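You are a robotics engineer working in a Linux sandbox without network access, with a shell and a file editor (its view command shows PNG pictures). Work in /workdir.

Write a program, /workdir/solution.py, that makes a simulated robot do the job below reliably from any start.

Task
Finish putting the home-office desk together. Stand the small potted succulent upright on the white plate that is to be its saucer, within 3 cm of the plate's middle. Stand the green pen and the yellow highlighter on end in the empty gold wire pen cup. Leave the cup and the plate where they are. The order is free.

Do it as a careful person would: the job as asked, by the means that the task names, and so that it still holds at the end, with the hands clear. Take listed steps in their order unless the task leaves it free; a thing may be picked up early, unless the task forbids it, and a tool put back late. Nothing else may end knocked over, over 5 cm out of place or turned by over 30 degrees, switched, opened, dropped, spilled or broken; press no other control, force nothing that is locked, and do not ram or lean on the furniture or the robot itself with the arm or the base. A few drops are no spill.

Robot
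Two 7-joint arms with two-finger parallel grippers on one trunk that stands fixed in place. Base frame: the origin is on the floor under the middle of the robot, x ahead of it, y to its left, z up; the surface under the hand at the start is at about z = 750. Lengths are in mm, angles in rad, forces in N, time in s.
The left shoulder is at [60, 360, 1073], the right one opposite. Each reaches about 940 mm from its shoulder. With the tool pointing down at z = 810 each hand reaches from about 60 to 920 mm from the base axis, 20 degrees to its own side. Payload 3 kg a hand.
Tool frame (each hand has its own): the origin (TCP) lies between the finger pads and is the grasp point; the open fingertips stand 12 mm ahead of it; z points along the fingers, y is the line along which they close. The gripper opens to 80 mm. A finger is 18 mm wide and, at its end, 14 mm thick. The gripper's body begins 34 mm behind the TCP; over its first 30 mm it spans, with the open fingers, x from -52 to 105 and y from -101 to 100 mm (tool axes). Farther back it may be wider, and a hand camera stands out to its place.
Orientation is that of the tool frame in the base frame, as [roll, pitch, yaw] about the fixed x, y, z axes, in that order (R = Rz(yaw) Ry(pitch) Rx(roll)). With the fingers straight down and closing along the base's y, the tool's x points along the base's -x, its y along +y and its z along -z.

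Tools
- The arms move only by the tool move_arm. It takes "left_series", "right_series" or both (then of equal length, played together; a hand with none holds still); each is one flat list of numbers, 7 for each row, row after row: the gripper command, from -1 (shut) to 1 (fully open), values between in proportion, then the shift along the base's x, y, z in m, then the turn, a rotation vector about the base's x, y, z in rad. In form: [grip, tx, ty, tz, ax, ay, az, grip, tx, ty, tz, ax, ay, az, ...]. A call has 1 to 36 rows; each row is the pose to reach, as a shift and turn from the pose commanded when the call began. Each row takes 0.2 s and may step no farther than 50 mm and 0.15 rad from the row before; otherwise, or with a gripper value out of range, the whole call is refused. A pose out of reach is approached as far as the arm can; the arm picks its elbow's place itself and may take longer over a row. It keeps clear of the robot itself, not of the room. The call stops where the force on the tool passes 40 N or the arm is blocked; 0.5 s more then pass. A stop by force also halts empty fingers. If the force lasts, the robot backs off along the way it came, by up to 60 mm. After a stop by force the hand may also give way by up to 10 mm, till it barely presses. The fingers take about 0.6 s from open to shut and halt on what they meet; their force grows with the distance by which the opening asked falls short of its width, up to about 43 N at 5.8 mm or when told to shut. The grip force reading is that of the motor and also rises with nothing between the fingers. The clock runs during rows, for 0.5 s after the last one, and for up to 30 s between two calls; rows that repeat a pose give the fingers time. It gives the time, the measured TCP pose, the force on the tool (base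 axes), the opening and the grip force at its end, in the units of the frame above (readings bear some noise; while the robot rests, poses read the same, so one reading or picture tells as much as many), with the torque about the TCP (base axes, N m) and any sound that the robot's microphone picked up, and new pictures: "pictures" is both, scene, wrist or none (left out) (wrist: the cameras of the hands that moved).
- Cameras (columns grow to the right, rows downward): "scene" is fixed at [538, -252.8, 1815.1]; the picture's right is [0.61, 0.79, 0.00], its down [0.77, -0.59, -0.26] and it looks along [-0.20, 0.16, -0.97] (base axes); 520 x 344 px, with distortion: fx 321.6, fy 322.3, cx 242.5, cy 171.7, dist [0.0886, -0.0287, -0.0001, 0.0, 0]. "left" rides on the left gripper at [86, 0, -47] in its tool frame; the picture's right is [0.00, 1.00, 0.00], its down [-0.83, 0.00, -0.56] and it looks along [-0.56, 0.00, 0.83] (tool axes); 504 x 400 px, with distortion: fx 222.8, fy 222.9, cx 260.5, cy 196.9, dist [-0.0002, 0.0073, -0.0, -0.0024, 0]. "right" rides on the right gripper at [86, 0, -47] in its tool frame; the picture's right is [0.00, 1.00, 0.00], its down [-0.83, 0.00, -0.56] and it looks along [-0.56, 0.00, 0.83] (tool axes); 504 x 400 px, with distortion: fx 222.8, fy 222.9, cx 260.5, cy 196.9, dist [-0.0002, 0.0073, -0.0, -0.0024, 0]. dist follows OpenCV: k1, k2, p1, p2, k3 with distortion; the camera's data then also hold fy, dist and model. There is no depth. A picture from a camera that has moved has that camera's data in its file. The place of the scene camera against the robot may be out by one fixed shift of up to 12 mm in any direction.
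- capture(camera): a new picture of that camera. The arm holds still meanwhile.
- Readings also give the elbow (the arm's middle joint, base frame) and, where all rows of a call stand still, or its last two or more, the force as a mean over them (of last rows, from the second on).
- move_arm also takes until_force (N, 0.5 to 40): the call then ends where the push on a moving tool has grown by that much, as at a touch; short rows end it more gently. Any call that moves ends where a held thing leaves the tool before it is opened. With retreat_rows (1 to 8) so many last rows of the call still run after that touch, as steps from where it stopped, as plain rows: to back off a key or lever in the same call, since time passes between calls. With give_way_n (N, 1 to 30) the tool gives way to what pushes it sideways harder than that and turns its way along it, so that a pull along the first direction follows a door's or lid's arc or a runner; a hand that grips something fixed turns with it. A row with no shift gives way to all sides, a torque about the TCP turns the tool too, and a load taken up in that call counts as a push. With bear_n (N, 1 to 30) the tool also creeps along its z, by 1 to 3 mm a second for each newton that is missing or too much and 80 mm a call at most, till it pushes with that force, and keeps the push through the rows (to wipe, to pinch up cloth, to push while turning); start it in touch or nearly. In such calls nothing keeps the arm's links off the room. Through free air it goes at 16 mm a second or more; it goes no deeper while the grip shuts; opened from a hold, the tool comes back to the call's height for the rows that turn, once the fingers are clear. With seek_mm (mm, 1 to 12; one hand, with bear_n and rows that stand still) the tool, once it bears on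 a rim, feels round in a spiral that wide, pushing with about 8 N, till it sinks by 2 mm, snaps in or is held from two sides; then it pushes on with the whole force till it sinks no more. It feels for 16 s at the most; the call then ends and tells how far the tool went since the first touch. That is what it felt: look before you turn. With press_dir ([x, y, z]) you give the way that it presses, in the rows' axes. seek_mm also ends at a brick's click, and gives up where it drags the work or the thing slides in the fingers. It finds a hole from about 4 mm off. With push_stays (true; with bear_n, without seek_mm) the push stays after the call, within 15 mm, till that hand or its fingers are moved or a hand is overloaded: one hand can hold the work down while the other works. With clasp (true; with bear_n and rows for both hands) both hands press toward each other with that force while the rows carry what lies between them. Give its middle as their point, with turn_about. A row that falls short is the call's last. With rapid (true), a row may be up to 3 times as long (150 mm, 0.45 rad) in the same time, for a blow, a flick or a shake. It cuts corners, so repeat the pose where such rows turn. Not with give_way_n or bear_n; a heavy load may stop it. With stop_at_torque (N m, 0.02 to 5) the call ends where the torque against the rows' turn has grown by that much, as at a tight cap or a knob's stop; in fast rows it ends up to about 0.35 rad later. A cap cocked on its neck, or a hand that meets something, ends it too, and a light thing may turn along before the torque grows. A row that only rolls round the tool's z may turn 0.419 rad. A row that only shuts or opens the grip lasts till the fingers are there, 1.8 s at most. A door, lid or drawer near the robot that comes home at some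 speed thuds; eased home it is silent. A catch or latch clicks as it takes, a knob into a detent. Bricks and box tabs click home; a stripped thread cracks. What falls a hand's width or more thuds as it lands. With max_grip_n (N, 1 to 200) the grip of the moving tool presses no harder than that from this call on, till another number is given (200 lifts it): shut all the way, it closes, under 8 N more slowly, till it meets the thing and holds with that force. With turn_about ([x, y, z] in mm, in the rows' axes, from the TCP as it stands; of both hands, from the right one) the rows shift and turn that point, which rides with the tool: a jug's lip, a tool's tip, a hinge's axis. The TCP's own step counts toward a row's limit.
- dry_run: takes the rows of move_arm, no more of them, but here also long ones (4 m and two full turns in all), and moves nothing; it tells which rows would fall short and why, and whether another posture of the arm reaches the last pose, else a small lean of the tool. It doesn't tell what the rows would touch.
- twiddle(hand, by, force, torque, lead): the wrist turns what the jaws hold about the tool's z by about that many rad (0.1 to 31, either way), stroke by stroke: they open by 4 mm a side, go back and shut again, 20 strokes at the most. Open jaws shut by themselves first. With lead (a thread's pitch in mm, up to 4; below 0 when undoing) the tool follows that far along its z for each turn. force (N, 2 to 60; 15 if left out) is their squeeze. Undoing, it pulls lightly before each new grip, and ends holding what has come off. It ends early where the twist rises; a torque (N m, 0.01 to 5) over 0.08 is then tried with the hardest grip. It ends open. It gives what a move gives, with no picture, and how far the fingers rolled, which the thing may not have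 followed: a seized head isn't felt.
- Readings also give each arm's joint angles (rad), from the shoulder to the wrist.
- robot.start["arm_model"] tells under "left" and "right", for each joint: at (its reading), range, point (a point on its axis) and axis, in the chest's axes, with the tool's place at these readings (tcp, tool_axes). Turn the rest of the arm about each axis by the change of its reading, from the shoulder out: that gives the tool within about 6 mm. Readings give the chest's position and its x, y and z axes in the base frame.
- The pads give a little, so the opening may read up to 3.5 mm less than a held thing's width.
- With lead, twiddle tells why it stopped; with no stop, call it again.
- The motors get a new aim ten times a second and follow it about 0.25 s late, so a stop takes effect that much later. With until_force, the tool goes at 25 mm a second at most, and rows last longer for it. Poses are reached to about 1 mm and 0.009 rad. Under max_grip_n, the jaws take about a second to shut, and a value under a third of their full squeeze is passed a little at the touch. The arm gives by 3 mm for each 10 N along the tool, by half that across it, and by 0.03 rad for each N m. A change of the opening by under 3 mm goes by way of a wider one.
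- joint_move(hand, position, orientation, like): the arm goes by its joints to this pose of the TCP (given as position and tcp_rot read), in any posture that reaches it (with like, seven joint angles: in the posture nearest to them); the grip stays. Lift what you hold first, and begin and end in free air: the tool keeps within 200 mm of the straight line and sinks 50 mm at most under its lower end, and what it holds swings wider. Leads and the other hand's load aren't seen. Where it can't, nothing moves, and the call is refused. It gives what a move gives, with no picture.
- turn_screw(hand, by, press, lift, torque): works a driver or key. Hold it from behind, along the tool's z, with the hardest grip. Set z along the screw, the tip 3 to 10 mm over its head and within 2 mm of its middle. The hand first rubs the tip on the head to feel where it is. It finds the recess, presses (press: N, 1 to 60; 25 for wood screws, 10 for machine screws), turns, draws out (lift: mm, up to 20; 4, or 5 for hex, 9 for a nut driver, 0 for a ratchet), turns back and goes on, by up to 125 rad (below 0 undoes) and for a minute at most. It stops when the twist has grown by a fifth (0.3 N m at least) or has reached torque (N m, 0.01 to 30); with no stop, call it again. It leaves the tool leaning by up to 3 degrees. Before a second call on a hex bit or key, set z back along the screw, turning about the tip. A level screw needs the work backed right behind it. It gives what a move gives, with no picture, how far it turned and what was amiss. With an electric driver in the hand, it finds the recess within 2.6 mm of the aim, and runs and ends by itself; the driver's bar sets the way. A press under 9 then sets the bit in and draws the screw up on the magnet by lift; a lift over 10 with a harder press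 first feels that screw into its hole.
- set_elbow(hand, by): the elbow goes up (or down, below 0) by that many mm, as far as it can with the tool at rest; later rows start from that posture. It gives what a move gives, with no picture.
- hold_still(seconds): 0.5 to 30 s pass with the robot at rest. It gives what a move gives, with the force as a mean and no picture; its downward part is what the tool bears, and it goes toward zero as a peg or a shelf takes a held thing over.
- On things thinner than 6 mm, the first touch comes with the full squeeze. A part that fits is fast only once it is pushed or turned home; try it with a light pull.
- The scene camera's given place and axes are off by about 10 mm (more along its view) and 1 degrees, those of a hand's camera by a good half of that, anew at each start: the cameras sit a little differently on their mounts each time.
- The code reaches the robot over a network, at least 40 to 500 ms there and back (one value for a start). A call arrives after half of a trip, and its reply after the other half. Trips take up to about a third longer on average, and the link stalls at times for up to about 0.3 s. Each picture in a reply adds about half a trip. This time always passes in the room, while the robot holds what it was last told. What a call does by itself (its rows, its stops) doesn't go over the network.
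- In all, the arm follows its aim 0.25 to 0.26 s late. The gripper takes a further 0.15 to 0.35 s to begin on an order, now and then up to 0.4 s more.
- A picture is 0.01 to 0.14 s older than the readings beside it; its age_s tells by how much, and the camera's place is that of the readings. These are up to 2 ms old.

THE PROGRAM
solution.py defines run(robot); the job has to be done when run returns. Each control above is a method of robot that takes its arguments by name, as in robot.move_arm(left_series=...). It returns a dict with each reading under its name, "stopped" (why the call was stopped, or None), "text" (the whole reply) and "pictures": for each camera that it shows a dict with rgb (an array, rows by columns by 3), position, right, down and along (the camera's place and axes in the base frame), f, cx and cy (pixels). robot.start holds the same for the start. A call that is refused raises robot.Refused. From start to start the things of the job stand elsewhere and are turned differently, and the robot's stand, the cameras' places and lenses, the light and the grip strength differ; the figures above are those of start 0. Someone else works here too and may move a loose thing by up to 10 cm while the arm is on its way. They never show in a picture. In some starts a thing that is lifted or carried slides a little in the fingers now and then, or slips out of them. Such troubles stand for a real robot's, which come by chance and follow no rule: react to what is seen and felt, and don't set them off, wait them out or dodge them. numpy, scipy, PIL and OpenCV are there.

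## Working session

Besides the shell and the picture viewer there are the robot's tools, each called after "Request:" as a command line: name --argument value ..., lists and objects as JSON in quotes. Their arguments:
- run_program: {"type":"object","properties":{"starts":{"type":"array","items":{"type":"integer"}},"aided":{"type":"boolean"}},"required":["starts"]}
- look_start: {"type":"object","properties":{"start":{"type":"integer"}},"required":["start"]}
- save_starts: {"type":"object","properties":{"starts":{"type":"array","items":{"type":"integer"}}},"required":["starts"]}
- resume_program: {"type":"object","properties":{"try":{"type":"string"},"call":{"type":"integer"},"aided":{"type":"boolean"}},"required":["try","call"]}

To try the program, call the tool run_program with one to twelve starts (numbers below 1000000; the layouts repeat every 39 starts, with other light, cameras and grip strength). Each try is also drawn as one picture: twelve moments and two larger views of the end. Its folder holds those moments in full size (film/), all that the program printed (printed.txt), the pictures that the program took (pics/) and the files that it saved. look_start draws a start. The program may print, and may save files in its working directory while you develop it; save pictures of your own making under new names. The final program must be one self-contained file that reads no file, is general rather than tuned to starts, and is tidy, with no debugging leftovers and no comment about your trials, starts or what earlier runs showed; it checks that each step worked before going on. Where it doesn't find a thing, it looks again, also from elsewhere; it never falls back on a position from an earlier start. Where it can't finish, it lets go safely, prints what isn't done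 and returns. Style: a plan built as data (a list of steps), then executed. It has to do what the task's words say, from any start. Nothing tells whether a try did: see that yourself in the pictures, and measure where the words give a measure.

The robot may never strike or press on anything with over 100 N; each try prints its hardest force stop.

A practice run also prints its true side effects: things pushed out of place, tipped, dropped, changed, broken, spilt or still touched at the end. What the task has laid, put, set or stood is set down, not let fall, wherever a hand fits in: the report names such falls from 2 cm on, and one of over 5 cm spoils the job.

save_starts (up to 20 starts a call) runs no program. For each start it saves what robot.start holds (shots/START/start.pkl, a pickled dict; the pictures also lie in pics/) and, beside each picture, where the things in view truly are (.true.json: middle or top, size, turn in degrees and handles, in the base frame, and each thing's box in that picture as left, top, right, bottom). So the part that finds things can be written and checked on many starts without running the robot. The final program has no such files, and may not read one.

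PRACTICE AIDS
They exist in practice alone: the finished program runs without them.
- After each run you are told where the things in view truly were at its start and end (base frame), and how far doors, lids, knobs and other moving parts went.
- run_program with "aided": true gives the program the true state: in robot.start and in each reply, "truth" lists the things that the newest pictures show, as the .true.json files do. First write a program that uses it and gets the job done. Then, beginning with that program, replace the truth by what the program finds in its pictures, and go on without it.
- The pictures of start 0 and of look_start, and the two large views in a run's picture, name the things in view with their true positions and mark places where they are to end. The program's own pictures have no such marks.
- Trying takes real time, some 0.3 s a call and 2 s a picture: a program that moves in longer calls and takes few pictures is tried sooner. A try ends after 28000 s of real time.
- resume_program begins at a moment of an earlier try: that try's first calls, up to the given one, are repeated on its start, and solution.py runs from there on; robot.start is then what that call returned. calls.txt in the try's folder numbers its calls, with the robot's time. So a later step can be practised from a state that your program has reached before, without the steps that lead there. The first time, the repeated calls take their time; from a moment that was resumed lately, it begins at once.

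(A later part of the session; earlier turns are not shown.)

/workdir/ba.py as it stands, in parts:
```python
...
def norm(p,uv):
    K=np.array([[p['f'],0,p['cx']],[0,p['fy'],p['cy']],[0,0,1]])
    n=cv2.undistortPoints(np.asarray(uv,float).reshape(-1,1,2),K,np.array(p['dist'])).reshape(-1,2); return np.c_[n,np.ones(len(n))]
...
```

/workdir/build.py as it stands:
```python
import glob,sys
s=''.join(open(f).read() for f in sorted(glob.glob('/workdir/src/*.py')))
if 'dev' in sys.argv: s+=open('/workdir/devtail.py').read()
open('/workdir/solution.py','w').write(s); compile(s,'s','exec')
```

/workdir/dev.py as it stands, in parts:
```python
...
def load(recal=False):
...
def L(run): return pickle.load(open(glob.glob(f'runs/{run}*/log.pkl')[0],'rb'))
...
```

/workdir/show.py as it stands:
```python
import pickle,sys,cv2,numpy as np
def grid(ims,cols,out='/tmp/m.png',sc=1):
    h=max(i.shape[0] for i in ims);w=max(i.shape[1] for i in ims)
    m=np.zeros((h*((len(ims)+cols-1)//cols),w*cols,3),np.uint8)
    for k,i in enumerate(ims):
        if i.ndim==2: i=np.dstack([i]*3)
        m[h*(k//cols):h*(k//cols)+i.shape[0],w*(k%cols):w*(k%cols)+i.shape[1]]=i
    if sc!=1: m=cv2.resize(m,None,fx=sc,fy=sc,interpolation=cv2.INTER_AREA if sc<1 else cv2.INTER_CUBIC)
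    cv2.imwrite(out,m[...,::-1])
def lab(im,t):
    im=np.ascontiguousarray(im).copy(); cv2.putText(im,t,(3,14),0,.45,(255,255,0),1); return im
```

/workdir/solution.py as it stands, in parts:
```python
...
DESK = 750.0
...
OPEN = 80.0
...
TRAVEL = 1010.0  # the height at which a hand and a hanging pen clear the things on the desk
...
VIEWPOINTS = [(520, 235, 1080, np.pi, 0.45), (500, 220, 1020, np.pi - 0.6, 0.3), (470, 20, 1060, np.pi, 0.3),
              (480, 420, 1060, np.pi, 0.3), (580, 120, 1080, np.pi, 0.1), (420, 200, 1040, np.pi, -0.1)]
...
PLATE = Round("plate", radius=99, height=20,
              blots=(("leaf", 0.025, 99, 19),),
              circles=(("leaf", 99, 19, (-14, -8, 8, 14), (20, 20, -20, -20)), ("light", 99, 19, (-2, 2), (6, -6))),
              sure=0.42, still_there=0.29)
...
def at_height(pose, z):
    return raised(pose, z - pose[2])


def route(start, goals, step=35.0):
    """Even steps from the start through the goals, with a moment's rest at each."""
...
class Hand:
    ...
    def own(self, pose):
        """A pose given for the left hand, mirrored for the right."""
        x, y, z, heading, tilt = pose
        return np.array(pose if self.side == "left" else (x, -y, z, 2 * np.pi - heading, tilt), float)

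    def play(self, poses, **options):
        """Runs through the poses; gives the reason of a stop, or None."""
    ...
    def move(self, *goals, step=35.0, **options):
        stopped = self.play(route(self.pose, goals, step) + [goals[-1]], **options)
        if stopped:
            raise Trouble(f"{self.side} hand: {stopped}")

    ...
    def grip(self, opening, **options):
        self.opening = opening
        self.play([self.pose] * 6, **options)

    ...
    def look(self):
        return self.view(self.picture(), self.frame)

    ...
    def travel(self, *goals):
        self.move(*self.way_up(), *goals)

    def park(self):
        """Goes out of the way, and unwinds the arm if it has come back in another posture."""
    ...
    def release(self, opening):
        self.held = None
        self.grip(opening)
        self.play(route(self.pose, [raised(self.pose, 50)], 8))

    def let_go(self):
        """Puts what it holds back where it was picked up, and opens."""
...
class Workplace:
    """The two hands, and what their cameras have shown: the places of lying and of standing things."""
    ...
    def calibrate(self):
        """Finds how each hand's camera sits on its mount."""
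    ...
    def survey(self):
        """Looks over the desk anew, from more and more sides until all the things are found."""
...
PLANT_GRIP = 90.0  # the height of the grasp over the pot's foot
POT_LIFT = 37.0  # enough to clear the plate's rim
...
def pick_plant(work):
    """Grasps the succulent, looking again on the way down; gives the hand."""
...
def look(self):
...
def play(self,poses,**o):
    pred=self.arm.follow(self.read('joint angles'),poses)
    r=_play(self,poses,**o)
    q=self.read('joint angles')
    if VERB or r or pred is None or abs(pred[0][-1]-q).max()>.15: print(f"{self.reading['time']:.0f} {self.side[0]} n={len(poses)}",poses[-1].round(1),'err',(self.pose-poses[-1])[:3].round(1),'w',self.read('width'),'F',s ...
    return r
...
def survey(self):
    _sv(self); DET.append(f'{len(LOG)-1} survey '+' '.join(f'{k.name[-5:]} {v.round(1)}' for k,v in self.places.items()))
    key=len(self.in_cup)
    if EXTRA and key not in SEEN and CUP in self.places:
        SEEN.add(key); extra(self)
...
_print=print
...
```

Request:
resume_program --try "016_start14" --call 167 --aided true

```text
start 14: the program ran to its end; ended at 517 s after 26 calls; force stops 0; side effects: succulent tipped; picture: runs/018_start14/film.png
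truly, at the start (base frame, mm): potted succulent middle [523.0, 1.0, 810.0], turned 142.0 degrees; side plate middle [427.0, -321.0, 760.0], turned -165.0 degrees; pen middle [346.0, -77.0, 755.0], turned 6.0 degrees; pen cup top [550.0, 160.0, 753.0], turned -90.0 degrees; highlighter middle [313.0, 275.0, 758.0], turned 71.0 degrees; pen cup middle [550.0, 160.0, 801.0], turned -90.0 degrees; mug middle [670.0, -170.0, 797.0], turned -120.0 degrees; stapler arm middle [716.0, -361.0, 791.0], turned to -0.0 degrees (shut 0.0, open 9.0); mouse middle [710.0, 140.0, 766.0], turned -90.0 degrees; number pad plus key middle [695.0, 262.0, 761.0], slid to -0.0 (shut 0.0, open 2.0); number pad clear key middle [674.0, 291.0, 761.0], slid to -0.0 (shut 0.0, open 2.0); number pad dot key middle [695.0, 281.0, 761.0], slid to -0.0 (shut 0.0, open 2.0); stapler middle [715.0, -360.0, 766.0], turned -62.0 degrees; number pad dash key middle [715.0, 262.0, 761.0], slid to -0.0 (shut 0.0, open 2.0); left mouse button middle [740.0, 153.0, 767.0], slid to -0.0 (shut 0.0, open 1.0); number pad three key middle [715.0, 281.0, 761.0], slid to -0.0 (shut 0.0, open 2.0)
truly, at the end (base frame, mm): potted succulent middle [443.0, -184.0, 795.0], turned -177.0 degrees; side plate middle [427.0, -321.0, 760.0], turned -165.0 degrees; pen middle [346.0, -77.0, 755.0], turned 6.0 degrees; pen cup top [550.0, 160.0, 753.0], turned -90.0 degrees; highlighter middle [313.0, 275.0, 758.0], turned 71.0 degrees; mug middle [670.0, -170.0, 797.0], turned -120.0 degrees; whiteboard eraser middle [660.0, 25.0, 764.0], turned -66.0 degrees; pen cup middle [550.0, 160.0, 801.0], turned -90.0 degrees; middle desk drawer middle [450.0, 74.0, 654.0], slid to 0.0 (shut 0.0, open 320.0); label feed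 button middle [808.0, -48.0, 790.0], slid to -0.0 (shut 0.0, open 2.0); stapler arm middle [716.0, -361.0, 791.0], turned to -0.0 degrees (shut 0.0, open 9.0); mouse middle [710.0, 140.0, 766.0], turned -90.0 degrees; stapler middle [715.0, -360.0, 766.0], turned -62.0 degrees; right mouse button middle [740.0, 126.0, 767.0], slid to -0.0 (shut 0.0, open 1.0); left mouse button middle [740.0, 153.0, 767.0], slid to -0.0 (shut 0.0, open 1.0); rubber stamp middle [600.0, -700.0, 789.0], turned -55.0 degrees
truly, parts that move: stapler arm turns from 0 (shut) to 9 (open) degrees: -0 at the start, -0 to -0 on the way, -0 at the end; number pad plus key slides from 0 (shut) to 2 (open) mm: -0 at the start, -0 to -0 on the way, -0 at the end; number pad clear key slides from 0 (shut) to 2 (open) mm: -0 at the start, -0 to -0 on the way, -0 at the end; number pad dot key slides from 0 (shut) to 2 (open) mm: -0 at the start, -0 to -0 on the way, -0 at the end; number pad dash key slides from 0 (shut) to 2 (open) mm: -0 at the start, -0 to -0 on the way, -0 at the end; left mouse button slides from 0 (shut) to 1 (open) mm: -0 at the start, -0 to -0 on the way, -0 at the end; number pad three key slides from 0 (shut) to 2 (open) mm: -0 at the start, -0 to -0 on the way, -0 at the end; ctrl key slides from 0 (shut) to 2 (open) mm: -0 at the start, -0 to -0 on the way, -0 at the end
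high pot [ 443. -184.  795.] tilt 116 yaw -177.0 tcp [ 528.4   -97.   1006.6     4.24    0.6 ] w 80.2 F [0.5 0.2 0.2] M [-0.01  0.    0.04] g 0.0
mid pot [ 443. -184.  795.] tilt 116 yaw -177.0 tcp [525.1  -99.   904.1    4.24   0.6 ] w 80.2 F [-0.8  0.5  0.3] M [-0.01  0.02 -0.01] g 0.1
near pot [ 443. -184.  795.] tilt 116 yaw -177.0 tcp [526.8  -96.5  842.1    4.24   0.61] w 80.2 F [ 0.2 -0.1 -0.5] M [-0.02  0.    0.01] g 0.1
at pot [ 443. -184.  795.] tilt 116 yaw -177.0 tcp [ 511.   -126.4   792.1     4.24    0.6 ] w 80.2 F [ 0.  -0.6  0.8] M [0.04 0.01 0.  ] g 0.0
taken pot [ 443. -184.  795.] tilt 116 yaw -177.0 tcp [ 510.7  -126.1   791.6     4.24    0.6 ] w 38.0 F [ 0.6 -0.5 -0.5] M [ 0.03 -0.01 -0.01] g 0.1
up 10 pot [ 443. -184.  795.] tilt 116 yaw -177.0 tcp [ 511.8  -127.3   802.5     4.24    0.6 ] w 0.0 F [ 0.9 -0.2  0.1] M [-0.01 -0.01  0.01] g 0.2
up 30 pot [ 443. -184.  795.] tilt 116 yaw -177.0 tcp [ 512.1  -126.5   820.6     4.23    0.61] w 0.0 F [ 0.3 -0.7  0.4] M [-0.03  0.02 -0.01] g 0.0
up 50 pot [ 443. -184.  795.] tilt 116 yaw -177.0 tcp [ 511.7  -126.9   842.9     4.24    0.6 ] w 0.0 F [ 0.3  0.4 -0.5] M [-0.02  0.03 -0.01] g 0.1
up 70 pot [ 443. -184.  795.] tilt 116 yaw -177.0 tcp [ 512.5  -126.9   862.5     4.24    0.6 ] w 0.0 F [ 0.3 -0.1 -0.1] M [-0.05  0.01 -0.02] g 0.2
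up 85 pot [ 443. -184.  795.] tilt 116 yaw -177.0 tcp [ 511.2  -128.5   877.3     4.24    0.61] w 0.0 F [-0.2 -0.9  0.8] M [ 0.02 -0.02  0.01] g 0.0
tilt 0.3 pot [ 443. -184.  795.] tilt 116 yaw -177.0 tcp [ 511.8  -127.1   876.5     4.24    0.3 ] w 0.0 F [ 0.6 -0.2  0.8] M [-0.02  0.    0.  ] g 0.0
tilt 0 pot [ 443. -184.  795.] tilt 116 yaw -177.0 tcp [ 510.8  -127.6   876.8     4.24    0.01] w 0.0 F [ 0.4 -0.5  0.1] M [ 0.    0.01 -0.02] g 0.1
tilt -0.3 pot [ 443. -184.  795.] tilt 116 yaw -177.0 tcp [ 512.1  -127.2   878.1     4.25   -0.3 ] w 0.0 F [ 0.2  0.4 -0.5] M [ 0.    0.02 -0.01] g 0.1
```

```bash
cd /workdir && cat > exp2.py <<'E'


def topple(work,d):
    work.calibrate()
    for k in range(4):
        work.survey()
        try:
            hand=pick_plant(work); start=at_height(hand.pose,DESK+PLANT_GRIP+POT_LIFT); hand.move(start,step=10)
            way=start[:2]-work.places[PLATE]; way/=np.linalg.norm(way)
            hand.move(np.append(work.places[PLATE]+(d+30)*way,start[2:]),step=16)
            hand.opening=OPEN; hand.held=None
            hand.play(route(hand.pose,[np.append(work.places[PLATE]+(d-10)*way,start[2:])],16)); hand.grip(OPEN)
            hand.release(OPEN); hand.park(); return
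        except Trouble as t:
            _print('setup',str(t)[:60]); [h.let_go() for h in work.hands]; [h.park() for h in work.hands]
def run(robot):
    rng=np.random.default_rng(int(robot.start['left_position'][0]*10))
    work=Workplace(robot); d=rng.uniform(70,125)
    try:
        topple(work,d); LOG.clear()
        for hand in work.hands:
            hand.travel(hand.own(VIEWPOINTS[0])); hand.look(); hand.park()
        t=TRUTH['potted succulent']; c=np.array(t['centre']); p=np.array(TRUTH['side plate']['centre'])
        _print('d',round(d),'off',np.linalg.norm((c-p)[:2]).round(),'z',c[2],'tilt',t['tilt'])
        hand=work.hands[1]
        if t['tilt']>5:
            for o in ((20,85),(-20,0),(20,-85),(110,0)):
                hand.travel(np.array([*c[:2]+o,TRAVEL,np.pi,0.1])); hand.look()
            hand.park()
    finally: pickle.dump(LOG,open('log.pkl','wb'))
E
python build.py dev && cat exp2.py >> solution.py
```

```text
(no output)
```

Request:
run_program --starts '[0,1,2,3,4,5,6,7,9,10]' --aided true

```text
start 0: the program ran to its end; ended at 106 s after 45 calls; force stops 0; side effects: none; picture: runs/019_start0/film.png
truly, at the start (base frame, mm): potted succulent middle [481.0, 102.0, 810.0], turned -175.0 degrees; side plate middle [405.0, -418.0, 760.0], turned 102.0 degrees; pen middle [310.0, -20.0, 755.0], turned 105.0 degrees; pen cup top [550.0, 210.0, 753.0], turned -90.0 degrees; highlighter middle [369.0, 261.0, 758.0], turned -108.0 degrees; pen cup middle [550.0, 210.0, 801.0], turned -90.0 degrees; mug middle [670.0, -120.0, 797.0], turned -120.0 degrees; mouse middle [710.0, 190.0, 766.0], turned -90.0 degrees; number pad plus key middle [695.0, 312.0, 761.0], slid to -0.0 (shut 0.0, open 2.0); number pad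 clear key middle [674.0, 341.0, 761.0], slid to -0.0 (shut 0.0, open 2.0); number pad dot key middle [695.0, 331.0, 761.0], slid to -0.0 (shut 0.0, open 2.0); number pad dash key middle [715.0, 312.0, 761.0], slid to -0.0 (shut 0.0, open 2.0); left mouse button middle [740.0, 203.0, 767.0], slid to -0.0 (shut 0.0, open 1.0); stapler arm middle [716.0, -311.0, 791.0], turned to -0.0 degrees (shut 0.0, open 9.0); number pad three key middle [715.0, 331.0, 761.0], slid to -0.0 (shut 0.0, open 2.0); right mouse button middle [740.0, 176.0, 767.0], slid to -0.0 (shut 0.0, open 1.0)
truly, at the end (base frame, mm): potted succulent middle [413.0, -353.0, 824.0], turned -173.0 degrees; side plate middle [405.0, -418.0, 760.0], turned 102.0 degrees; pen middle [310.0, -20.0, 755.0], turned 105.0 degrees; pen cup top [550.0, 210.0, 753.0], turned -90.0 degrees; highlighter middle [369.0, 261.0, 758.0], turned -108.0 degrees; rubber stamp middle [600.0, -650.0, 789.0], turned -55.0 degrees; ink pad middle [625.0, -750.0, 758.0], turned -90.0 degrees; alt key middle [674.0, 623.0, 761.0], slid to -0.0 (shut 0.0, open 2.0); ctrl key middle [674.0, 648.0, 761.0], slid to -0.0 (shut 0.0, open 2.0); space key middle [674.0, 557.0, 761.0], slid to -0.0 (shut 0.0, open 2.0); notebook middle [670.0, -510.0, 756.0], turned -99.0 degrees; z key middle [695.0, 606.0, 761.0], slid to -0.0 (shut 0.0, open 2.0); x key middle [695.0, 587.0, 761.0], slid to -0.0 (shut 0.0, open 2.0); shift key middle [695.0, 638.0, 761.0], slid to -0.0 (shut 0.0, open 2.0); c key middle [695.0, 567.0, 761.0], slid to -0.0 (shut 0.0, open 2.0); print key middle [674.0, 489.0, 761.0], slid to -0.0 (shut 0.0, open 2.0)
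truly, parts that move: number pad plus key slides from 0 (shut) to 2 (open) mm: -0 at the start, -0 to -0 on the way, -0 at the end; number pad clear key slides from 0 (shut) to 2 (open) mm: -0 at the start, -0 to -0 on the way, -0 at the end; number pad dot key slides from 0 (shut) to 2 (open) mm: -0 at the start, -0 to -0 on the way, -0 at the end; number pad dash key slides from 0 (shut) to 2 (open) mm: -0 at the start, -0 to -0 on the way, -0 at the end; left mouse button slides from 0 (shut) to 1 (open) mm: -0 at the start, -0 to -0 on the way, -0 at the end; stapler arm turns from 0 (shut) to 9 (open) degrees: -0 at the start, -0 to -0 on the way, -0 at the end; number pad three key slides from 0 (shut) to 2 (open) mm: -0 at the start, -0 to -0 on the way, -0 at the end; right mouse button slides from 0 (shut) to 1 (open) mm: -0 at the start, -0 to -0 on the way, -0 at the end
d 88 off 65.0 z 824.0 tilt 21

start 1: the program ran to its end; ended at 110 s after 45 calls; force stops 0; side effects: succulent tipped; picture: runs/019_start1/film.png
truly, at the start (base frame, mm): potted succulent middle [505.0, -43.0, 810.0], turned 78.0 degrees; side plate middle [412.0, -367.0, 760.0], turned -66.0 degrees; pen middle [441.0, 30.0, 755.0], turned -4.0 degrees; pen cup top [550.0, 110.0, 753.0], turned -90.0 degrees; highlighter middle [558.0, 278.0, 758.0], turned 52.0 degrees; mug middle [670.0, -220.0, 797.0], turned -120.0 degrees; pen cup middle [550.0, 110.0, 801.0], turned -90.0 degrees; number pad clear key middle [674.0, 241.0, 761.0], slid to -0.0 (shut 0.0, open 2.0); right arrow key middle [674.0, 306.0, 761.0], slid to -0.0 (shut 0.0, open 2.0); stapler arm middle [716.0, -411.0, 791.0], turned to -0.0 degrees (shut 0.0, open 9.0); down arrow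 key middle [674.0, 326.0, 761.0], slid to -0.0 (shut 0.0, open 2.0); up arrow key middle [674.0, 345.0, 761.0], slid to -0.0 (shut 0.0, open 2.0); number pad zero key middle [695.0, 260.0, 761.0], slid to -0.0 (shut 0.0, open 2.0); number pad dot key middle [695.0, 231.0, 761.0], slid to -0.0 (shut 0.0, open 2.0); right shift key middle [695.0, 309.0, 761.0], slid to -0.0 (shut 0.0, open 2.0); left arrow key middle [674.0, 365.0, 761.0], slid to -0.0 (shut 0.0, open 2.0)
truly, at the end (base frame, mm): potted succulent middle [433.0, -382.0, 796.0], turned -12.0 degrees; side plate middle [412.0, -367.0, 760.0], turned -66.0 degrees; pen middle [441.0, 30.0, 755.0], turned -4.0 degrees; pen cup top [550.0, 110.0, 753.0], turned -90.0 degrees; highlighter middle [558.0, 278.0, 758.0], turned 52.0 degrees; rubber stamp middle [600.0, -750.0, 789.0], turned -55.0 degrees; notebook middle [670.0, -610.0, 756.0], turned -99.0 degrees; ctrl key middle [674.0, 548.0, 761.0], slid to -0.0 (shut 0.0, open 2.0); right desk drawer middle [450.0, -605.0, 654.0], slid to 0.0 (shut 0.0, open 320.0); alt key middle [674.0, 523.0, 761.0], slid to -0.0 (shut 0.0, open 2.0); shift key middle [695.0, 538.0, 761.0], slid to -0.0 (shut 0.0, open 2.0); space key middle [674.0, 457.0, 761.0], slid to -0.0 (shut 0.0, open 2.0); z key middle [695.0, 506.0, 761.0], slid to -0.0 (shut 0.0, open 2.0); x key middle [695.0, 487.0, 761.0], slid to -0.0 (shut 0.0, open 2.0)
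truly, parts that move: number pad clear key slides from 0 (shut) to 2 (open) mm: -0 at the start, -0 to -0 on the way, -0 at the end; right arrow key slides from 0 (shut) to 2 (open) mm: -0 at the start, -0 to -0 on the way, -0 at the end; stapler arm turns from 0 (shut) to 9 (open) degrees: -0 at the start, -0 to -0 on the way, -0 at the end; down arrow key slides from 0 (shut) to 2 (open) mm: -0 at the start, -0 to -0 on the way, -0 at the end; up arrow key slides from 0 (shut) to 2 (open) mm: -0 at the start, -0 to -0 on the way, -0 at the end; number pad zero key slides from 0 (shut) to 2 (open) mm: -0 at the start, -0 to -0 on the way, -0 at the end; number pad dot key slides from 0 (shut) to 2 (open) mm: -0 at the start, -0 to -0 on the way, -0 at the end; right shift key slides from 0 (shut) to 2 (open) mm: -0 at the start, -0 to -0 on the way, -0 at the end
d 96 off 26.0 z 796.0 tilt 90

start 2: the program ran to its end; ended at 117 s after 45 calls; force stops 0; side effects: none; picture: runs/019_start2/film.png
truly, at the start (base frame, mm): potted succulent middle [493.0, -9.0, 810.0], turned 168.0 degrees; side plate middle [361.0, -175.0, 760.0], turned -179.0 degrees; pen middle [350.0, 30.0, 755.0], turned 101.0 degrees; pen cup top [500.0, 210.0, 753.0], turned -90.0 degrees; highlighter middle [445.0, 334.0, 758.0], turned -98.0 degrees; pen cup middle [500.0, 210.0, 801.0], turned -90.0 degrees; mug middle [620.0, -120.0, 797.0], turned -120.0 degrees; number pad clear key middle [624.0, 341.0, 761.0], slid to -0.0 (shut 0.0, open 2.0); right arrow key middle [624.0, 406.0, 761.0], slid to -0.0 (shut 0.0, open 2.0); number pad dot key middle [645.0, 331.0, 761.0], slid to -0.0 (shut 0.0, open 2.0); number pad plus key middle [645.0, 312.0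, 761.0], slid to -0.0 (shut 0.0, open 2.0); number pad zero key middle [645.0, 360.0, 761.0], slid to -0.0 (shut 0.0, open 2.0); down arrow key middle [624.0, 426.0, 761.0], slid to -0.0 (shut 0.0, open 2.0); stapler arm middle [666.0, -311.0, 791.0], turned to -0.0 degrees (shut 0.0, open 9.0); right shift key middle [645.0, 409.0, 761.0], slid to -0.0 (shut 0.0, open 2.0); up arrow key middle [624.0, 445.0, 761.0], slid to -0.0 (shut 0.0, open 2.0)
truly, at the end (base frame, mm): potted succulent middle [398.0, -124.0, 824.0], turned 172.0 degrees; side plate middle [361.0, -175.0, 760.0], turned -179.0 degrees; pen middle [350.0, 30.0, 755.0], turned 101.0 degrees; pen cup top [500.0, 210.0, 753.0], turned -90.0 degrees; highlighter middle [445.0, 334.0, 758.0], turned -98.0 degrees; rubber stamp middle [550.0, -650.0, 789.0], turned -55.0 degrees; alt key middle [624.0, 623.0, 761.0], slid to -0.0 (shut 0.0, open 2.0); ink pad middle [575.0, -750.0, 758.0], turned -90.0 degrees; space key middle [624.0, 557.0, 761.0], slid to -0.0 (shut 0.0, open 2.0); ctrl key middle [624.0, 648.0, 761.0], slid to -0.0 (shut 0.0, open 2.0); z key middle [645.0, 606.0, 761.0], slid to -0.0 (shut 0.0, open 2.0); x key middle [645.0, 587.0, 761.0], slid to -0.0 (shut 0.0, open 2.0); c key middle [645.0, 567.0, 761.0], slid to -0.0 (shut 0.0, open 2.0); notebook middle [620.0, -510.0, 756.0], turned -99.0 degrees; shift key middle [645.0, 638.0, 761.0], slid to -0.0 (shut 0.0, open 2.0); print key middle [624.0, 489.0, 761.0], slid to -0.0 (shut 0.0, open 2.0)
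truly, parts that move: number pad clear key slides from 0 (shut) to 2 (open) mm: -0 at the start, -0 to -0 on the way, -0 at the end; right arrow key slides from 0 (shut) to 2 (open) mm: -0 at the start, -0 to -0 on the way, -0 at the end; number pad dot key slides from 0 (shut) to 2 (open) mm: -0 at the start, -0 to -0 on the way, -0 at the end; number pad plus key slides from 0 (shut) to 2 (open) mm: -0 at the start, -0 to -0 on the way, -0 at the end; number pad zero key slides from 0 (shut) to 2 (open) mm: -0 at the start, -0 to -0 on the way, -0 at the end; down arrow key slides from 0 (shut) to 2 (open) mm: -0 at the start, -0 to -0 on the way, -0 at the end; stapler arm turns from 0 (shut) to 9 (open) degrees: -0 at the start, -0 to -0 on the way, -0 at the end; right shift key slides from 0 (shut) to 2 (open) mm: -0 at the start, -0 to -0 on the way, -0 at the end
d 85 off 63.0 z 824.0 tilt 19

start 3: the program ran to its end; ended at 154 s after 56 calls; force stops 0; side effects: succulent tipped; picture: runs/019_start3/film.png
truly, at the start (base frame, mm): potted succulent middle [530.0, 19.0, 810.0], turned -90.0 degrees; side plate middle [441.0, -280.0, 760.0], turned -13.0 degrees; pen middle [451.0, 39.0, 755.0], turned 96.0 degrees; pen cup top [600.0, 210.0, 753.0], turned -90.0 degrees; highlighter middle [423.0, 369.0, 758.0], turned 47.0 degrees; mug middle [720.0, -120.0, 797.0], turned -120.0 degrees; pen cup middle [600.0, 210.0, 801.0], turned -90.0 degrees; stapler arm middle [766.0, -311.0, 791.0], turned to -0.0 degrees (shut 0.0, open 9.0); stapler middle [765.0, -310.0, 766.0], turned -62.0 degrees; number pad clear key middle [724.0, 341.0, 761.0], slid to -0.0 (shut 0.0, open 2.0); whiteboard eraser middle [710.0, 75.0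, 764.0], turned -66.0 degrees; right arrow key middle [724.0, 406.0, 761.0], slid to -0.0 (shut 0.0, open 2.0); down arrow key middle [724.0, 426.0, 761.0], slid to -0.0 (shut 0.0, open 2.0); number pad dot key middle [745.0, 331.0, 761.0], slid to -0.0 (shut 0.0, open 2.0); number pad plus key middle [745.0, 312.0, 761.0], slid to -0.0 (shut 0.0, open 2.0); number pad zero key middle [745.0, 360.0, 761.0], slid to -0.0 (shut 0.0, open 2.0)
truly, at the end (base frame, mm): potted succulent middle [478.0, -108.0, 790.0], turned -12.0 degrees; side plate middle [441.0, -280.0, 760.0], turned -13.0 degrees; pen middle [451.0, 39.0, 755.0], turned 96.0 degrees; pen cup top [600.0, 210.0, 753.0], turned -90.0 degrees; highlighter middle [423.0, 369.0, 758.0], turned 47.0 degrees; rubber stamp middle [650.0, -650.0, 789.0], turned -55.0 degrees; ink pad middle [675.0, -750.0, 758.0], turned -90.0 degrees; right desk drawer middle [500.0, -505.0, 654.0], slid to 0.0 (shut 0.0, open 320.0)
truly, parts that move: stapler arm turns from 0 (shut) to 9 (open) degrees: -0 at the start, -0 to -0 on the way, -0 at the end; number pad clear key slides from 0 (shut) to 2 (open) mm: -0 at the start, -0 to -0 on the way, -0 at the end; right arrow key slides from 0 (shut) to 2 (open) mm: -0 at the start, -0 to -0 on the way, -0 at the end; down arrow key slides from 0 (shut) to 2 (open) mm: -0 at the start, -0 to -0 on the way, -0 at the end; number pad dot key slides from 0 (shut) to 2 (open) mm: -0 at the start, -0 to -0 on the way, -0 at the end; number pad plus key slides from 0 (shut) to 2 (open) mm: -0 at the start, -0 to -0 on the way, -0 at the end; number pad zero key slides from 0 (shut) to 2 (open) mm: -0 at the start, -0 to -0 on the way, -0 at the end; number pad dash key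 slides from 0 (shut) to 2 (open) mm: -0 at the start, -0 to -0 on the way, -0 at the end
setup the succulent has been moved
d 93 off 176.0 z 790.0 tilt 90

start 4: the program ran to its end; ended at 110 s after 45 calls; force stops 0; side effects: none; picture: runs/019_start4/film.png
truly, at the start (base frame, mm): potted succulent middle [529.0, -27.0, 810.0], turned -58.0 degrees; side plate middle [382.0, -259.0, 760.0], turned -58.0 degrees; pen middle [424.0, 11.0, 755.0], turned -108.0 degrees; pen cup top [550.0, 160.0, 753.0], turned -90.0 degrees; highlighter middle [440.0, 259.0, 758.0], turned -108.0 degrees; number pad clear key middle [674.0, 291.0, 761.0], slid to -0.0 (shut 0.0, open 2.0); right arrow key middle [674.0, 356.0, 761.0], slid to -0.0 (shut 0.0, open 2.0); number pad zero key middle [695.0, 310.0, 761.0], slid to -0.0 (shut 0.0, open 2.0); down arrow key middle [674.0, 376.0, 761.0], slid to -0.0 (shut 0.0, open 2.0); number pad dot key middle [695.0, 281.0, 761.0], slid to -0.0 (shut 0.0, open 2.0); right shift key middle [695.0, 359.0, 761.0], slid to -0.0 (shut 0.0, open 2.0); number pad plus key middle [695.0, 262.0, 761.0], slid to -0.0 (shut 0.0, open 2.0); up arrow key middle [674.0, 395.0, 761.0], slid to -0.0 (shut 0.0, open 2.0); number pad one key middle [715.0, 320.0, 761.0], slid to -0.0 (shut 0.0, open 2.0); number pad two key middle [715.0, 301.0, 761.0], slid to -0.0 (shut 0.0, open 2.0); pen cup middle [550.0, 160.0, 801.0], turned -90.0 degrees
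truly, at the end (base frame, mm): potted succulent middle [414.0, -201.0, 824.0], turned -54.0 degrees; side plate middle [382.0, -259.0, 760.0], turned -58.0 degrees; pen middle [424.0, 11.0, 755.0], turned -108.0 degrees; pen cup top [550.0, 160.0, 753.0], turned -90.0 degrees; highlighter middle [440.0, 259.0, 758.0], turned -108.0 degrees; rubber stamp middle [600.0, -700.0, 789.0], turned -55.0 degrees; ctrl key middle [674.0, 598.0, 761.0], slid to -0.0 (shut 0.0, open 2.0); alt key middle [674.0, 573.0, 761.0], slid to -0.0 (shut 0.0, open 2.0); notebook middle [670.0, -560.0, 756.0], turned -99.0 degrees; space key middle [674.0, 507.0, 761.0], slid to -0.0 (shut 0.0, open 2.0); right desk drawer middle [450.0, -555.0, 654.0], slid to 0.0 (shut 0.0, open 320.0); ink pad middle [625.0, -800.0, 758.0], turned -90.0 degrees; shift key middle [695.0, 588.0, 761.0], slid to -0.0 (shut 0.0, open 2.0); z key middle [695.0, 556.0, 761.0], slid to -0.0 (shut 0.0, open 2.0); x key middle [695.0, 537.0, 761.0], slid to -0.0 (shut 0.0, open 2.0); c key middle [695.0, 517.0, 761.0], slid to -0.0 (shut 0.0, open 2.0)
truly, parts that move: number pad clear key slides from 0 (shut) to 2 (open) mm: -0 at the start, -0 to -0 on the way, -0 at the end; right arrow key slides from 0 (shut) to 2 (open) mm: -0 at the start, -0 to -0 on the way, -0 at the end; number pad zero key slides from 0 (shut) to 2 (open) mm: -0 at the start, -0 to -0 on the way, -0 at the end; down arrow key slides from 0 (shut) to 2 (open) mm: -0 at the start, -0 to -0 on the way, -0 at the end; number pad dot key slides from 0 (shut) to 2 (open) mm: -0 at the start, -0 to -0 on the way, -0 at the end; right shift key slides from 0 (shut) to 2 (open) mm: -0 at the start, -0 to -0 on the way, -0 at the end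; number pad plus key slides from 0 (shut) to 2 (open) mm: -0 at the start, -0 to -0 on the way, -0 at the end; up arrow key slides from 0 (shut) to 2 (open) mm: -0 at the start, -0 to -0 on the way, -0 at the end
d 79 off 66.0 z 824.0 tilt 23

start 5: the program ran to its end; ended at 167 s after 56 calls; force stops 0; side effects: none; picture: runs/019_start5/film.png
truly, at the start (base frame, mm): potted succulent middle [571.0, -40.0, 810.0], turned -80.0 degrees; side plate middle [476.0, -375.0, 760.0], turned -106.0 degrees; pen middle [413.0, -86.0, 755.0], turned 162.0 degrees; pen cup top [600.0, 110.0, 753.0], turned -90.0 degrees; highlighter middle [530.0, 317.0, 758.0], turned 177.0 degrees; pen cup middle [600.0, 110.0, 801.0], turned -90.0 degrees; mug middle [720.0, -220.0, 797.0], turned -120.0 degrees; number pad clear key middle [724.0, 241.0, 761.0], slid to -0.0 (shut 0.0, open 2.0); right arrow key middle [724.0, 306.0, 761.0], slid to -0.0 (shut 0.0, open 2.0); down arrow key middle [724.0, 326.0, 761.0], slid to -0.0 (shut 0.0, open 2.0); number pad zero key middle [745.0, 260.0, 761.0], slid to -0.0 (shut 0.0, open 2.0); number pad dot key middle [745.0, 231.0, 761.0], slid to -0.0 (shut 0.0, open 2.0); number pad plus key middle [745.0, 212.0, 761.0], slid to -0.0 (shut 0.0, open 2.0); up arrow key middle [724.0, 345.0, 761.0], slid to -0.0 (shut 0.0, open 2.0); right shift key middle [745.0, 309.0, 761.0], slid to -0.0 (shut 0.0, open 2.0); slash key middle [745.0, 331.0, 761.0], slid to -0.0 (shut 0.0, open 2.0)
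truly, at the end (base frame, mm): potted succulent middle [480.0, -310.0, 824.0], turned -78.0 degrees; side plate middle [476.0, -375.0, 760.0], turned -105.0 degrees; pen middle [413.0, -86.0, 755.0], turned 162.0 degrees; highlighter middle [530.0, 317.0, 758.0], turned 177.0 degrees; rubber stamp middle [650.0, -750.0, 789.0], turned -55.0 degrees; right desk drawer middle [500.0, -605.0, 654.0], slid to 0.0 (shut 0.0, open 320.0)
truly, parts that move: number pad clear key slides from 0 (shut) to 2 (open) mm: -0 at the start, -0 to -0 on the way, -0 at the end; right arrow key slides from 0 (shut) to 2 (open) mm: -0 at the start, -0 to -0 on the way, -0 at the end; down arrow key slides from 0 (shut) to 2 (open) mm: -0 at the start, -0 to -0 on the way, -0 at the end; number pad zero key slides from 0 (shut) to 2 (open) mm: -0 at the start, -0 to -0 on the way, -0 at the end; number pad dot key slides from 0 (shut) to 2 (open) mm: -0 at the start, -0 to -0 on the way, -0 at the end; number pad plus key slides from 0 (shut) to 2 (open) mm: -0 at the start, -0 to -0 on the way, -0 at the end; up arrow key slides from 0 (shut) to 2 (open) mm: -0 at the start, -0 to -0 on the way, -0 at the end; right shift key slides from 0 (shut) to 2 (open) mm: -0 at the start, -0 to -0 on the way, -0 at the end
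setup the succulent has been moved
d 71 off 65.0 z 824.0 tilt 23

start 6: the program ran to its end; ended at 87 s after 36 calls; force stops 0; side effects: none; picture: runs/019_start6/film.png
truly, at the start (base frame, mm): potted succulent middle [481.0, -96.0, 810.0], turned -16.0 degrees; side plate middle [474.0, -370.0, 760.0], turned 93.0 degrees; pen middle [493.0, 52.0, 755.0], turned -140.0 degrees; pen cup top [600.0, 160.0, 753.0], turned -90.0 degrees; highlighter middle [492.0, 243.0, 758.0], turned -48.0 degrees; pen cup middle [600.0, 160.0, 801.0], turned -90.0 degrees; mug middle [720.0, -170.0, 797.0], turned -120.0 degrees; number pad clear key middle [724.0, 291.0, 761.0], slid to -0.0 (shut 0.0, open 2.0); number pad plus key middle [745.0, 262.0, 761.0], slid to -0.0 (shut 0.0, open 2.0); mouse middle [760.0, 140.0, 766.0], turned -90.0 degrees; number pad dot key middle [745.0, 281.0, 761.0], slid to -0.0 (shut 0.0, open 2.0); number pad dash key middle [765.0, 262.0, 761.0], slid to -0.0 (shut 0.0, open 2.0); number pad zero key middle [745.0, 310.0, 761.0], slid to -0.0 (shut 0.0, open 2.0); number pad three key middle [765.0, 281.0, 761.0], slid to -0.0 (shut 0.0, open 2.0); left mouse button middle [790.0, 153.0, 767.0], slid to -0.0 (shut 0.0, open 1.0); number pad two key middle [765.0, 301.0, 761.0], slid to -0.0 (shut 0.0, open 2.0)
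truly, at the end (base frame, mm): potted succulent middle [480.0, -225.0, 810.0], turned -16.0 degrees; side plate middle [474.0, -370.0, 760.0], turned 93.0 degrees; pen middle [493.0, 52.0, 755.0], turned -140.0 degrees; pen cup top [600.0, 160.0, 753.0], turned -90.0 degrees; highlighter middle [492.0, 243.0, 758.0], turned -48.0 degrees; rubber stamp middle [650.0, -700.0, 789.0], turned -55.0 degrees; right desk drawer middle [500.0, -555.0, 654.0], slid to 0.0 (shut 0.0, open 320.0)
truly, parts that move: number pad clear key slides from 0 (shut) to 2 (open) mm: -0 at the start, -0 to -0 on the way, -0 at the end; number pad plus key slides from 0 (shut) to 2 (open) mm: -0 at the start, -0 to -0 on the way, -0 at the end; number pad dot key slides from 0 (shut) to 2 (open) mm: -0 at the start, -0 to -0 on the way, -0 at the end; number pad dash key slides from 0 (shut) to 2 (open) mm: -0 at the start, -0 to -0 on the way, -0 at the end; number pad zero key slides from 0 (shut) to 2 (open) mm: -0 at the start, -0 to -0 on the way, -0 at the end; number pad three key slides from 0 (shut) to 2 (open) mm: -0 at the start, -0 to -0 on the way, -0 at the end; left mouse button slides from 0 (shut) to 1 (open) mm: -0 at the start, -0 to -0 on the way, -0 at the end; number pad two key slides from 0 (shut) to 2 (open) mm: -0 at the start, -0 to -0 on the way, -0 at the end
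d 121 off 145.0 z 810.0 tilt 0

start 7: the program ran to its end; ended at 104 s after 45 calls; force stops 0; side effects: succulent tipped; picture: runs/019_start7/film.png
truly, at the start (base frame, mm): potted succulent middle [503.0, -175.0, 810.0], turned -133.0 degrees; side plate middle [457.0, -495.0, 760.0], turned 158.0 degrees; pen middle [391.0, -22.0, 755.0], turned -57.0 degrees; pen cup top [600.0, 110.0, 753.0], turned -90.0 degrees; highlighter middle [512.0, 46.0, 758.0], turned -78.0 degrees; pen cup middle [600.0, 110.0, 801.0], turned -90.0 degrees; mug middle [720.0, -220.0, 797.0], turned -120.0 degrees; whiteboard eraser middle [710.0, -25.0, 764.0], turned -66.0 degrees; stapler arm middle [766.0, -411.0, 791.0], turned to -0.0 degrees (shut 0.0, open 9.0); mouse middle [760.0, 90.0, 766.0], turned -90.0 degrees
truly, at the end (base frame, mm): potted succulent middle [473.0, -314.0, 790.0], turned 177.0 degrees; side plate middle [456.0, -495.0, 760.0], turned 157.0 degrees; pen middle [391.0, -22.0, 755.0], turned -57.0 degrees; highlighter middle [512.0, 46.0, 758.0], turned -78.0 degrees; rubber stamp middle [650.0, -750.0, 789.0], turned -55.0 degrees
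truly, parts that move: stapler arm turns from 0 (shut) to 9 (open) degrees: -0 at the start, -0 to -0 on the way, -0 at the end; number pad clear key slides from 0 (shut) to 2 (open) mm: -0 at the start, -0 to -0 on the way, -0 at the end; right arrow key slides from 0 (shut) to 2 (open) mm: -0 at the start, -0 to -0 on the way, -0 at the end; number pad plus key slides from 0 (shut) to 2 (open) mm: -0 at the start, -0 to -0 on the way, -0 at the end; number pad dot key slides from 0 (shut) to 2 (open) mm: -0 at the start, -0 to -0 on the way, -0 at the end; number pad zero key slides from 0 (shut) to 2 (open) mm: -0 at the start, -0 to -0 on the way, -0 at the end; down arrow key slides from 0 (shut) to 2 (open) mm: -0 at the start, -0 to -0 on the way, -0 at the end; up arrow key slides from 0 (shut) to 2 (open) mm: -0 at the start, -0 to -0 on the way, -0 at the end
d 115 off 182.0 z 790.0 tilt 90

start 9: the program ran to its end; ended at 104 s after 36 calls; force stops 0; side effects: none; picture: runs/019_start9/film.png
truly, at the start (base frame, mm): potted succulent middle [521.0, -121.0, 810.0], turned -110.0 degrees; side plate middle [437.0, -431.0, 760.0], turned -42.0 degrees; pen middle [464.0, 22.0, 755.0], turned 173.0 degrees; pen cup top [600.0, 160.0, 753.0], turned -90.0 degrees; highlighter middle [369.0, 221.0, 758.0], turned 49.0 degrees; pen cup middle [600.0, 160.0, 801.0], turned -90.0 degrees; number pad clear key middle [724.0, 291.0, 761.0], slid to -0.0 (shut 0.0, open 2.0); number pad plus key middle [745.0, 262.0, 761.0], slid to -0.0 (shut 0.0, open 2.0); number pad dot key middle [745.0, 281.0, 761.0], slid to -0.0 (shut 0.0, open 2.0); mouse middle [760.0, 140.0, 766.0], turned -90.0 degrees; number pad zero key middle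 [745.0, 310.0, 761.0], slid to -0.0 (shut 0.0, open 2.0); number pad dash key middle [765.0, 262.0, 761.0], slid to -0.0 (shut 0.0, open 2.0); right arrow key middle [724.0, 356.0, 761.0], slid to -0.0 (shut 0.0, open 2.0); number pad three key middle [765.0, 281.0, 761.0], slid to -0.0 (shut 0.0, open 2.0); number pad two key middle [765.0, 301.0, 761.0], slid to -0.0 (shut 0.0, open 2.0); down arrow key middle [724.0, 376.0, 761.0], slid to -0.0 (shut 0.0, open 2.0)
truly, at the end (base frame, mm): potted succulent middle [472.0, -340.0, 830.0], turned -114.0 degrees; side plate middle [436.0, -431.0, 760.0], turned -43.0 degrees; pen middle [464.0, 22.0, 755.0], turned 173.0 degrees; pen cup top [600.0, 160.0, 753.0], turned -90.0 degrees; highlighter middle [369.0, 221.0, 758.0], turned 49.0 degrees; rubber stamp middle [650.0, -700.0, 789.0], turned -55.0 degrees; right desk drawer middle [500.0, -555.0, 654.0], slid to 0.0 (shut 0.0, open 320.0)
truly, parts that move: number pad clear key slides from 0 (shut) to 2 (open) mm: -0 at the start, -0 to -0 on the way, -0 at the end; number pad plus key slides from 0 (shut) to 2 (open) mm: -0 at the start, -0 to -0 on the way, -0 at the end; number pad dot key slides from 0 (shut) to 2 (open) mm: -0 at the start, -0 to -0 on the way, -0 at the end; number pad zero key slides from 0 (shut) to 2 (open) mm: -0 at the start, -0 to -0 on the way, -0 at the end; number pad dash key slides from 0 (shut) to 2 (open) mm: -0 at the start, -0 to -0 on the way, -0 at the end; right arrow key slides from 0 (shut) to 2 (open) mm: -0 at the start, -0 to -0 on the way, -0 at the end; number pad three key slides from 0 (shut) to 2 (open) mm: -0 at the start, -0 to -0 on the way, -0 at the end; number pad two key slides from 0 (shut)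 to 2 (open) mm: -0 at the start, -0 to -0 on the way, -0 at the end
d 92 off 98.0 z 830.0 tilt 0

start 10: the program ran to its end; ended at 162 s after 63 calls; force stops 0; side effects: succulent tipped; picture: runs/019_start10/film.png
truly, at the start (base frame, mm): potted succulent middle [371.0, 37.0, 810.0], turned 2.0 degrees; side plate middle [400.0, -319.0, 760.0], turned 118.0 degrees; pen middle [333.0, -80.0, 755.0], turned 34.0 degrees; pen cup top [550.0, 160.0, 753.0], turned -90.0 degrees; highlighter middle [330.0, 327.0, 758.0], turned -29.0 degrees; mug middle [670.0, -170.0, 797.0], turned -120.0 degrees; pen cup middle [550.0, 160.0, 801.0], turned -90.0 degrees; stapler arm middle [716.0, -361.0, 791.0], turned to -0.0 degrees (shut 0.0, open 9.0); number pad clear key middle [674.0, 291.0, 761.0], slid to -0.0 (shut 0.0, open 2.0); number pad plus key middle [695.0, 262.0, 761.0], slid to -0.0 (shut 0.0, open 2.0); number pad dot key middle [695.0, 281.0, 761.0], slid to -0.0 (shut 0.0, open 2.0); number pad zero key middle [695.0, 310.0, 761.0], slid to -0.0 (shut 0.0, open 2.0); number pad dash key middle [715.0, 262.0, 761.0], slid to -0.0 (shut 0.0, open 2.0); right arrow key middle [674.0, 356.0, 761.0], slid to -0.0 (shut 0.0, open 2.0); number pad three key middle [715.0, 281.0, 761.0], slid to -0.0 (shut 0.0, open 2.0); number pad two key middle [715.0, 301.0, 761.0], slid to -0.0 (shut 0.0, open 2.0)
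truly, at the end (base frame, mm): potted succulent middle [401.0, -132.0, 790.0], turned -2.0 degrees; side plate middle [401.0, -319.0, 760.0], turned 119.0 degrees; pen middle [333.0, -80.0, 755.0], turned 34.0 degrees; pen cup top [550.0, 160.0, 753.0], turned -90.0 degrees; highlighter middle [330.0, 327.0, 758.0], turned -29.0 degrees; rubber stamp middle [600.0, -700.0, 789.0], turned -55.0 degrees; ctrl key middle [674.0, 598.0, 761.0], slid to -0.0 (shut 0.0, open 2.0); alt key middle [674.0, 573.0, 761.0], slid to -0.0 (shut 0.0, open 2.0); notebook middle [670.0, -560.0, 756.0], turned -99.0 degrees; space key middle [674.0, 507.0, 761.0], slid to -0.0 (shut 0.0, open 2.0); shift key middle [695.0, 588.0, 761.0], slid to -0.0 (shut 0.0, open 2.0); z key middle [695.0, 556.0, 761.0], slid to -0.0 (shut 0.0, open 2.0); right desk drawer middle [450.0, -555.0, 654.0], slid to 0.0 (shut 0.0, open 320.0); ink pad middle [625.0, -800.0, 758.0], turned -90.0 degrees; x key middle [695.0, 537.0, 761.0], slid to -0.0 (shut 0.0, open 2.0); c key middle [695.0, 517.0, 761.0], slid to -0.0 (shut 0.0, open 2.0)
truly, parts that move: stapler arm turns from 0 (shut) to 9 (open) degrees: -0 at the start, -0 to -0 on the way, -0 at the end; number pad clear key slides from 0 (shut) to 2 (open) mm: -0 at the start, -0 to -0 on the way, -0 at the end; number pad plus key slides from 0 (shut) to 2 (open) mm: -0 at the start, -0 to -0 on the way, -0 at the end; number pad dot key slides from 0 (shut) to 2 (open) mm: -0 at the start, -0 to -0 on the way, -0 at the end; number pad zero key slides from 0 (shut) to 2 (open) mm: -0 at the start, -0 to -0 on the way, -0 at the end; number pad dash key slides from 0 (shut) to 2 (open) mm: -0 at the start, -0 to -0 on the way, -0 at the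 end; right arrow key slides from 0 (shut) to 2 (open) mm: -0 at the start, -0 to -0 on the way, -0 at the end; number pad three key slides from 0 (shut) to 2 (open) mm: -0 at the start, -0 to -0 on the way, -0 at the end
64 l n=16 [ 389.6 -182.1  877.     3.1   -0. ] err [0.5 9.1 8.9] w 35.8 F [-0.1 -0.4  0.2] q [ 0.57  0.53  0.48  1.91 -0.35  0.79  1.25] dq 0.04 stopped in row 15 (left h
setup left hand: stopped in row 15 (left hand): the held thing lef
d 107 off 187.0 z 790.0 tilt 90
```

```bash
cd /workdir && python - <<'E'
from dev import *
ims=[]
for s in (0,1,3,5):
    log=L(f'019_start{s}/'[:-1]+'/' if 0 else f'019_start{s}') if s!=1 else pickle.load(open('runs/019_start1/log.pkl','rb'))
    for i in (2,3,4,5): ims.append(lab(log[i]['pic']['rgb'],f'{s} {i}'))
grid(ims,4,sc=.85)
E
```

```text
(no output)
```

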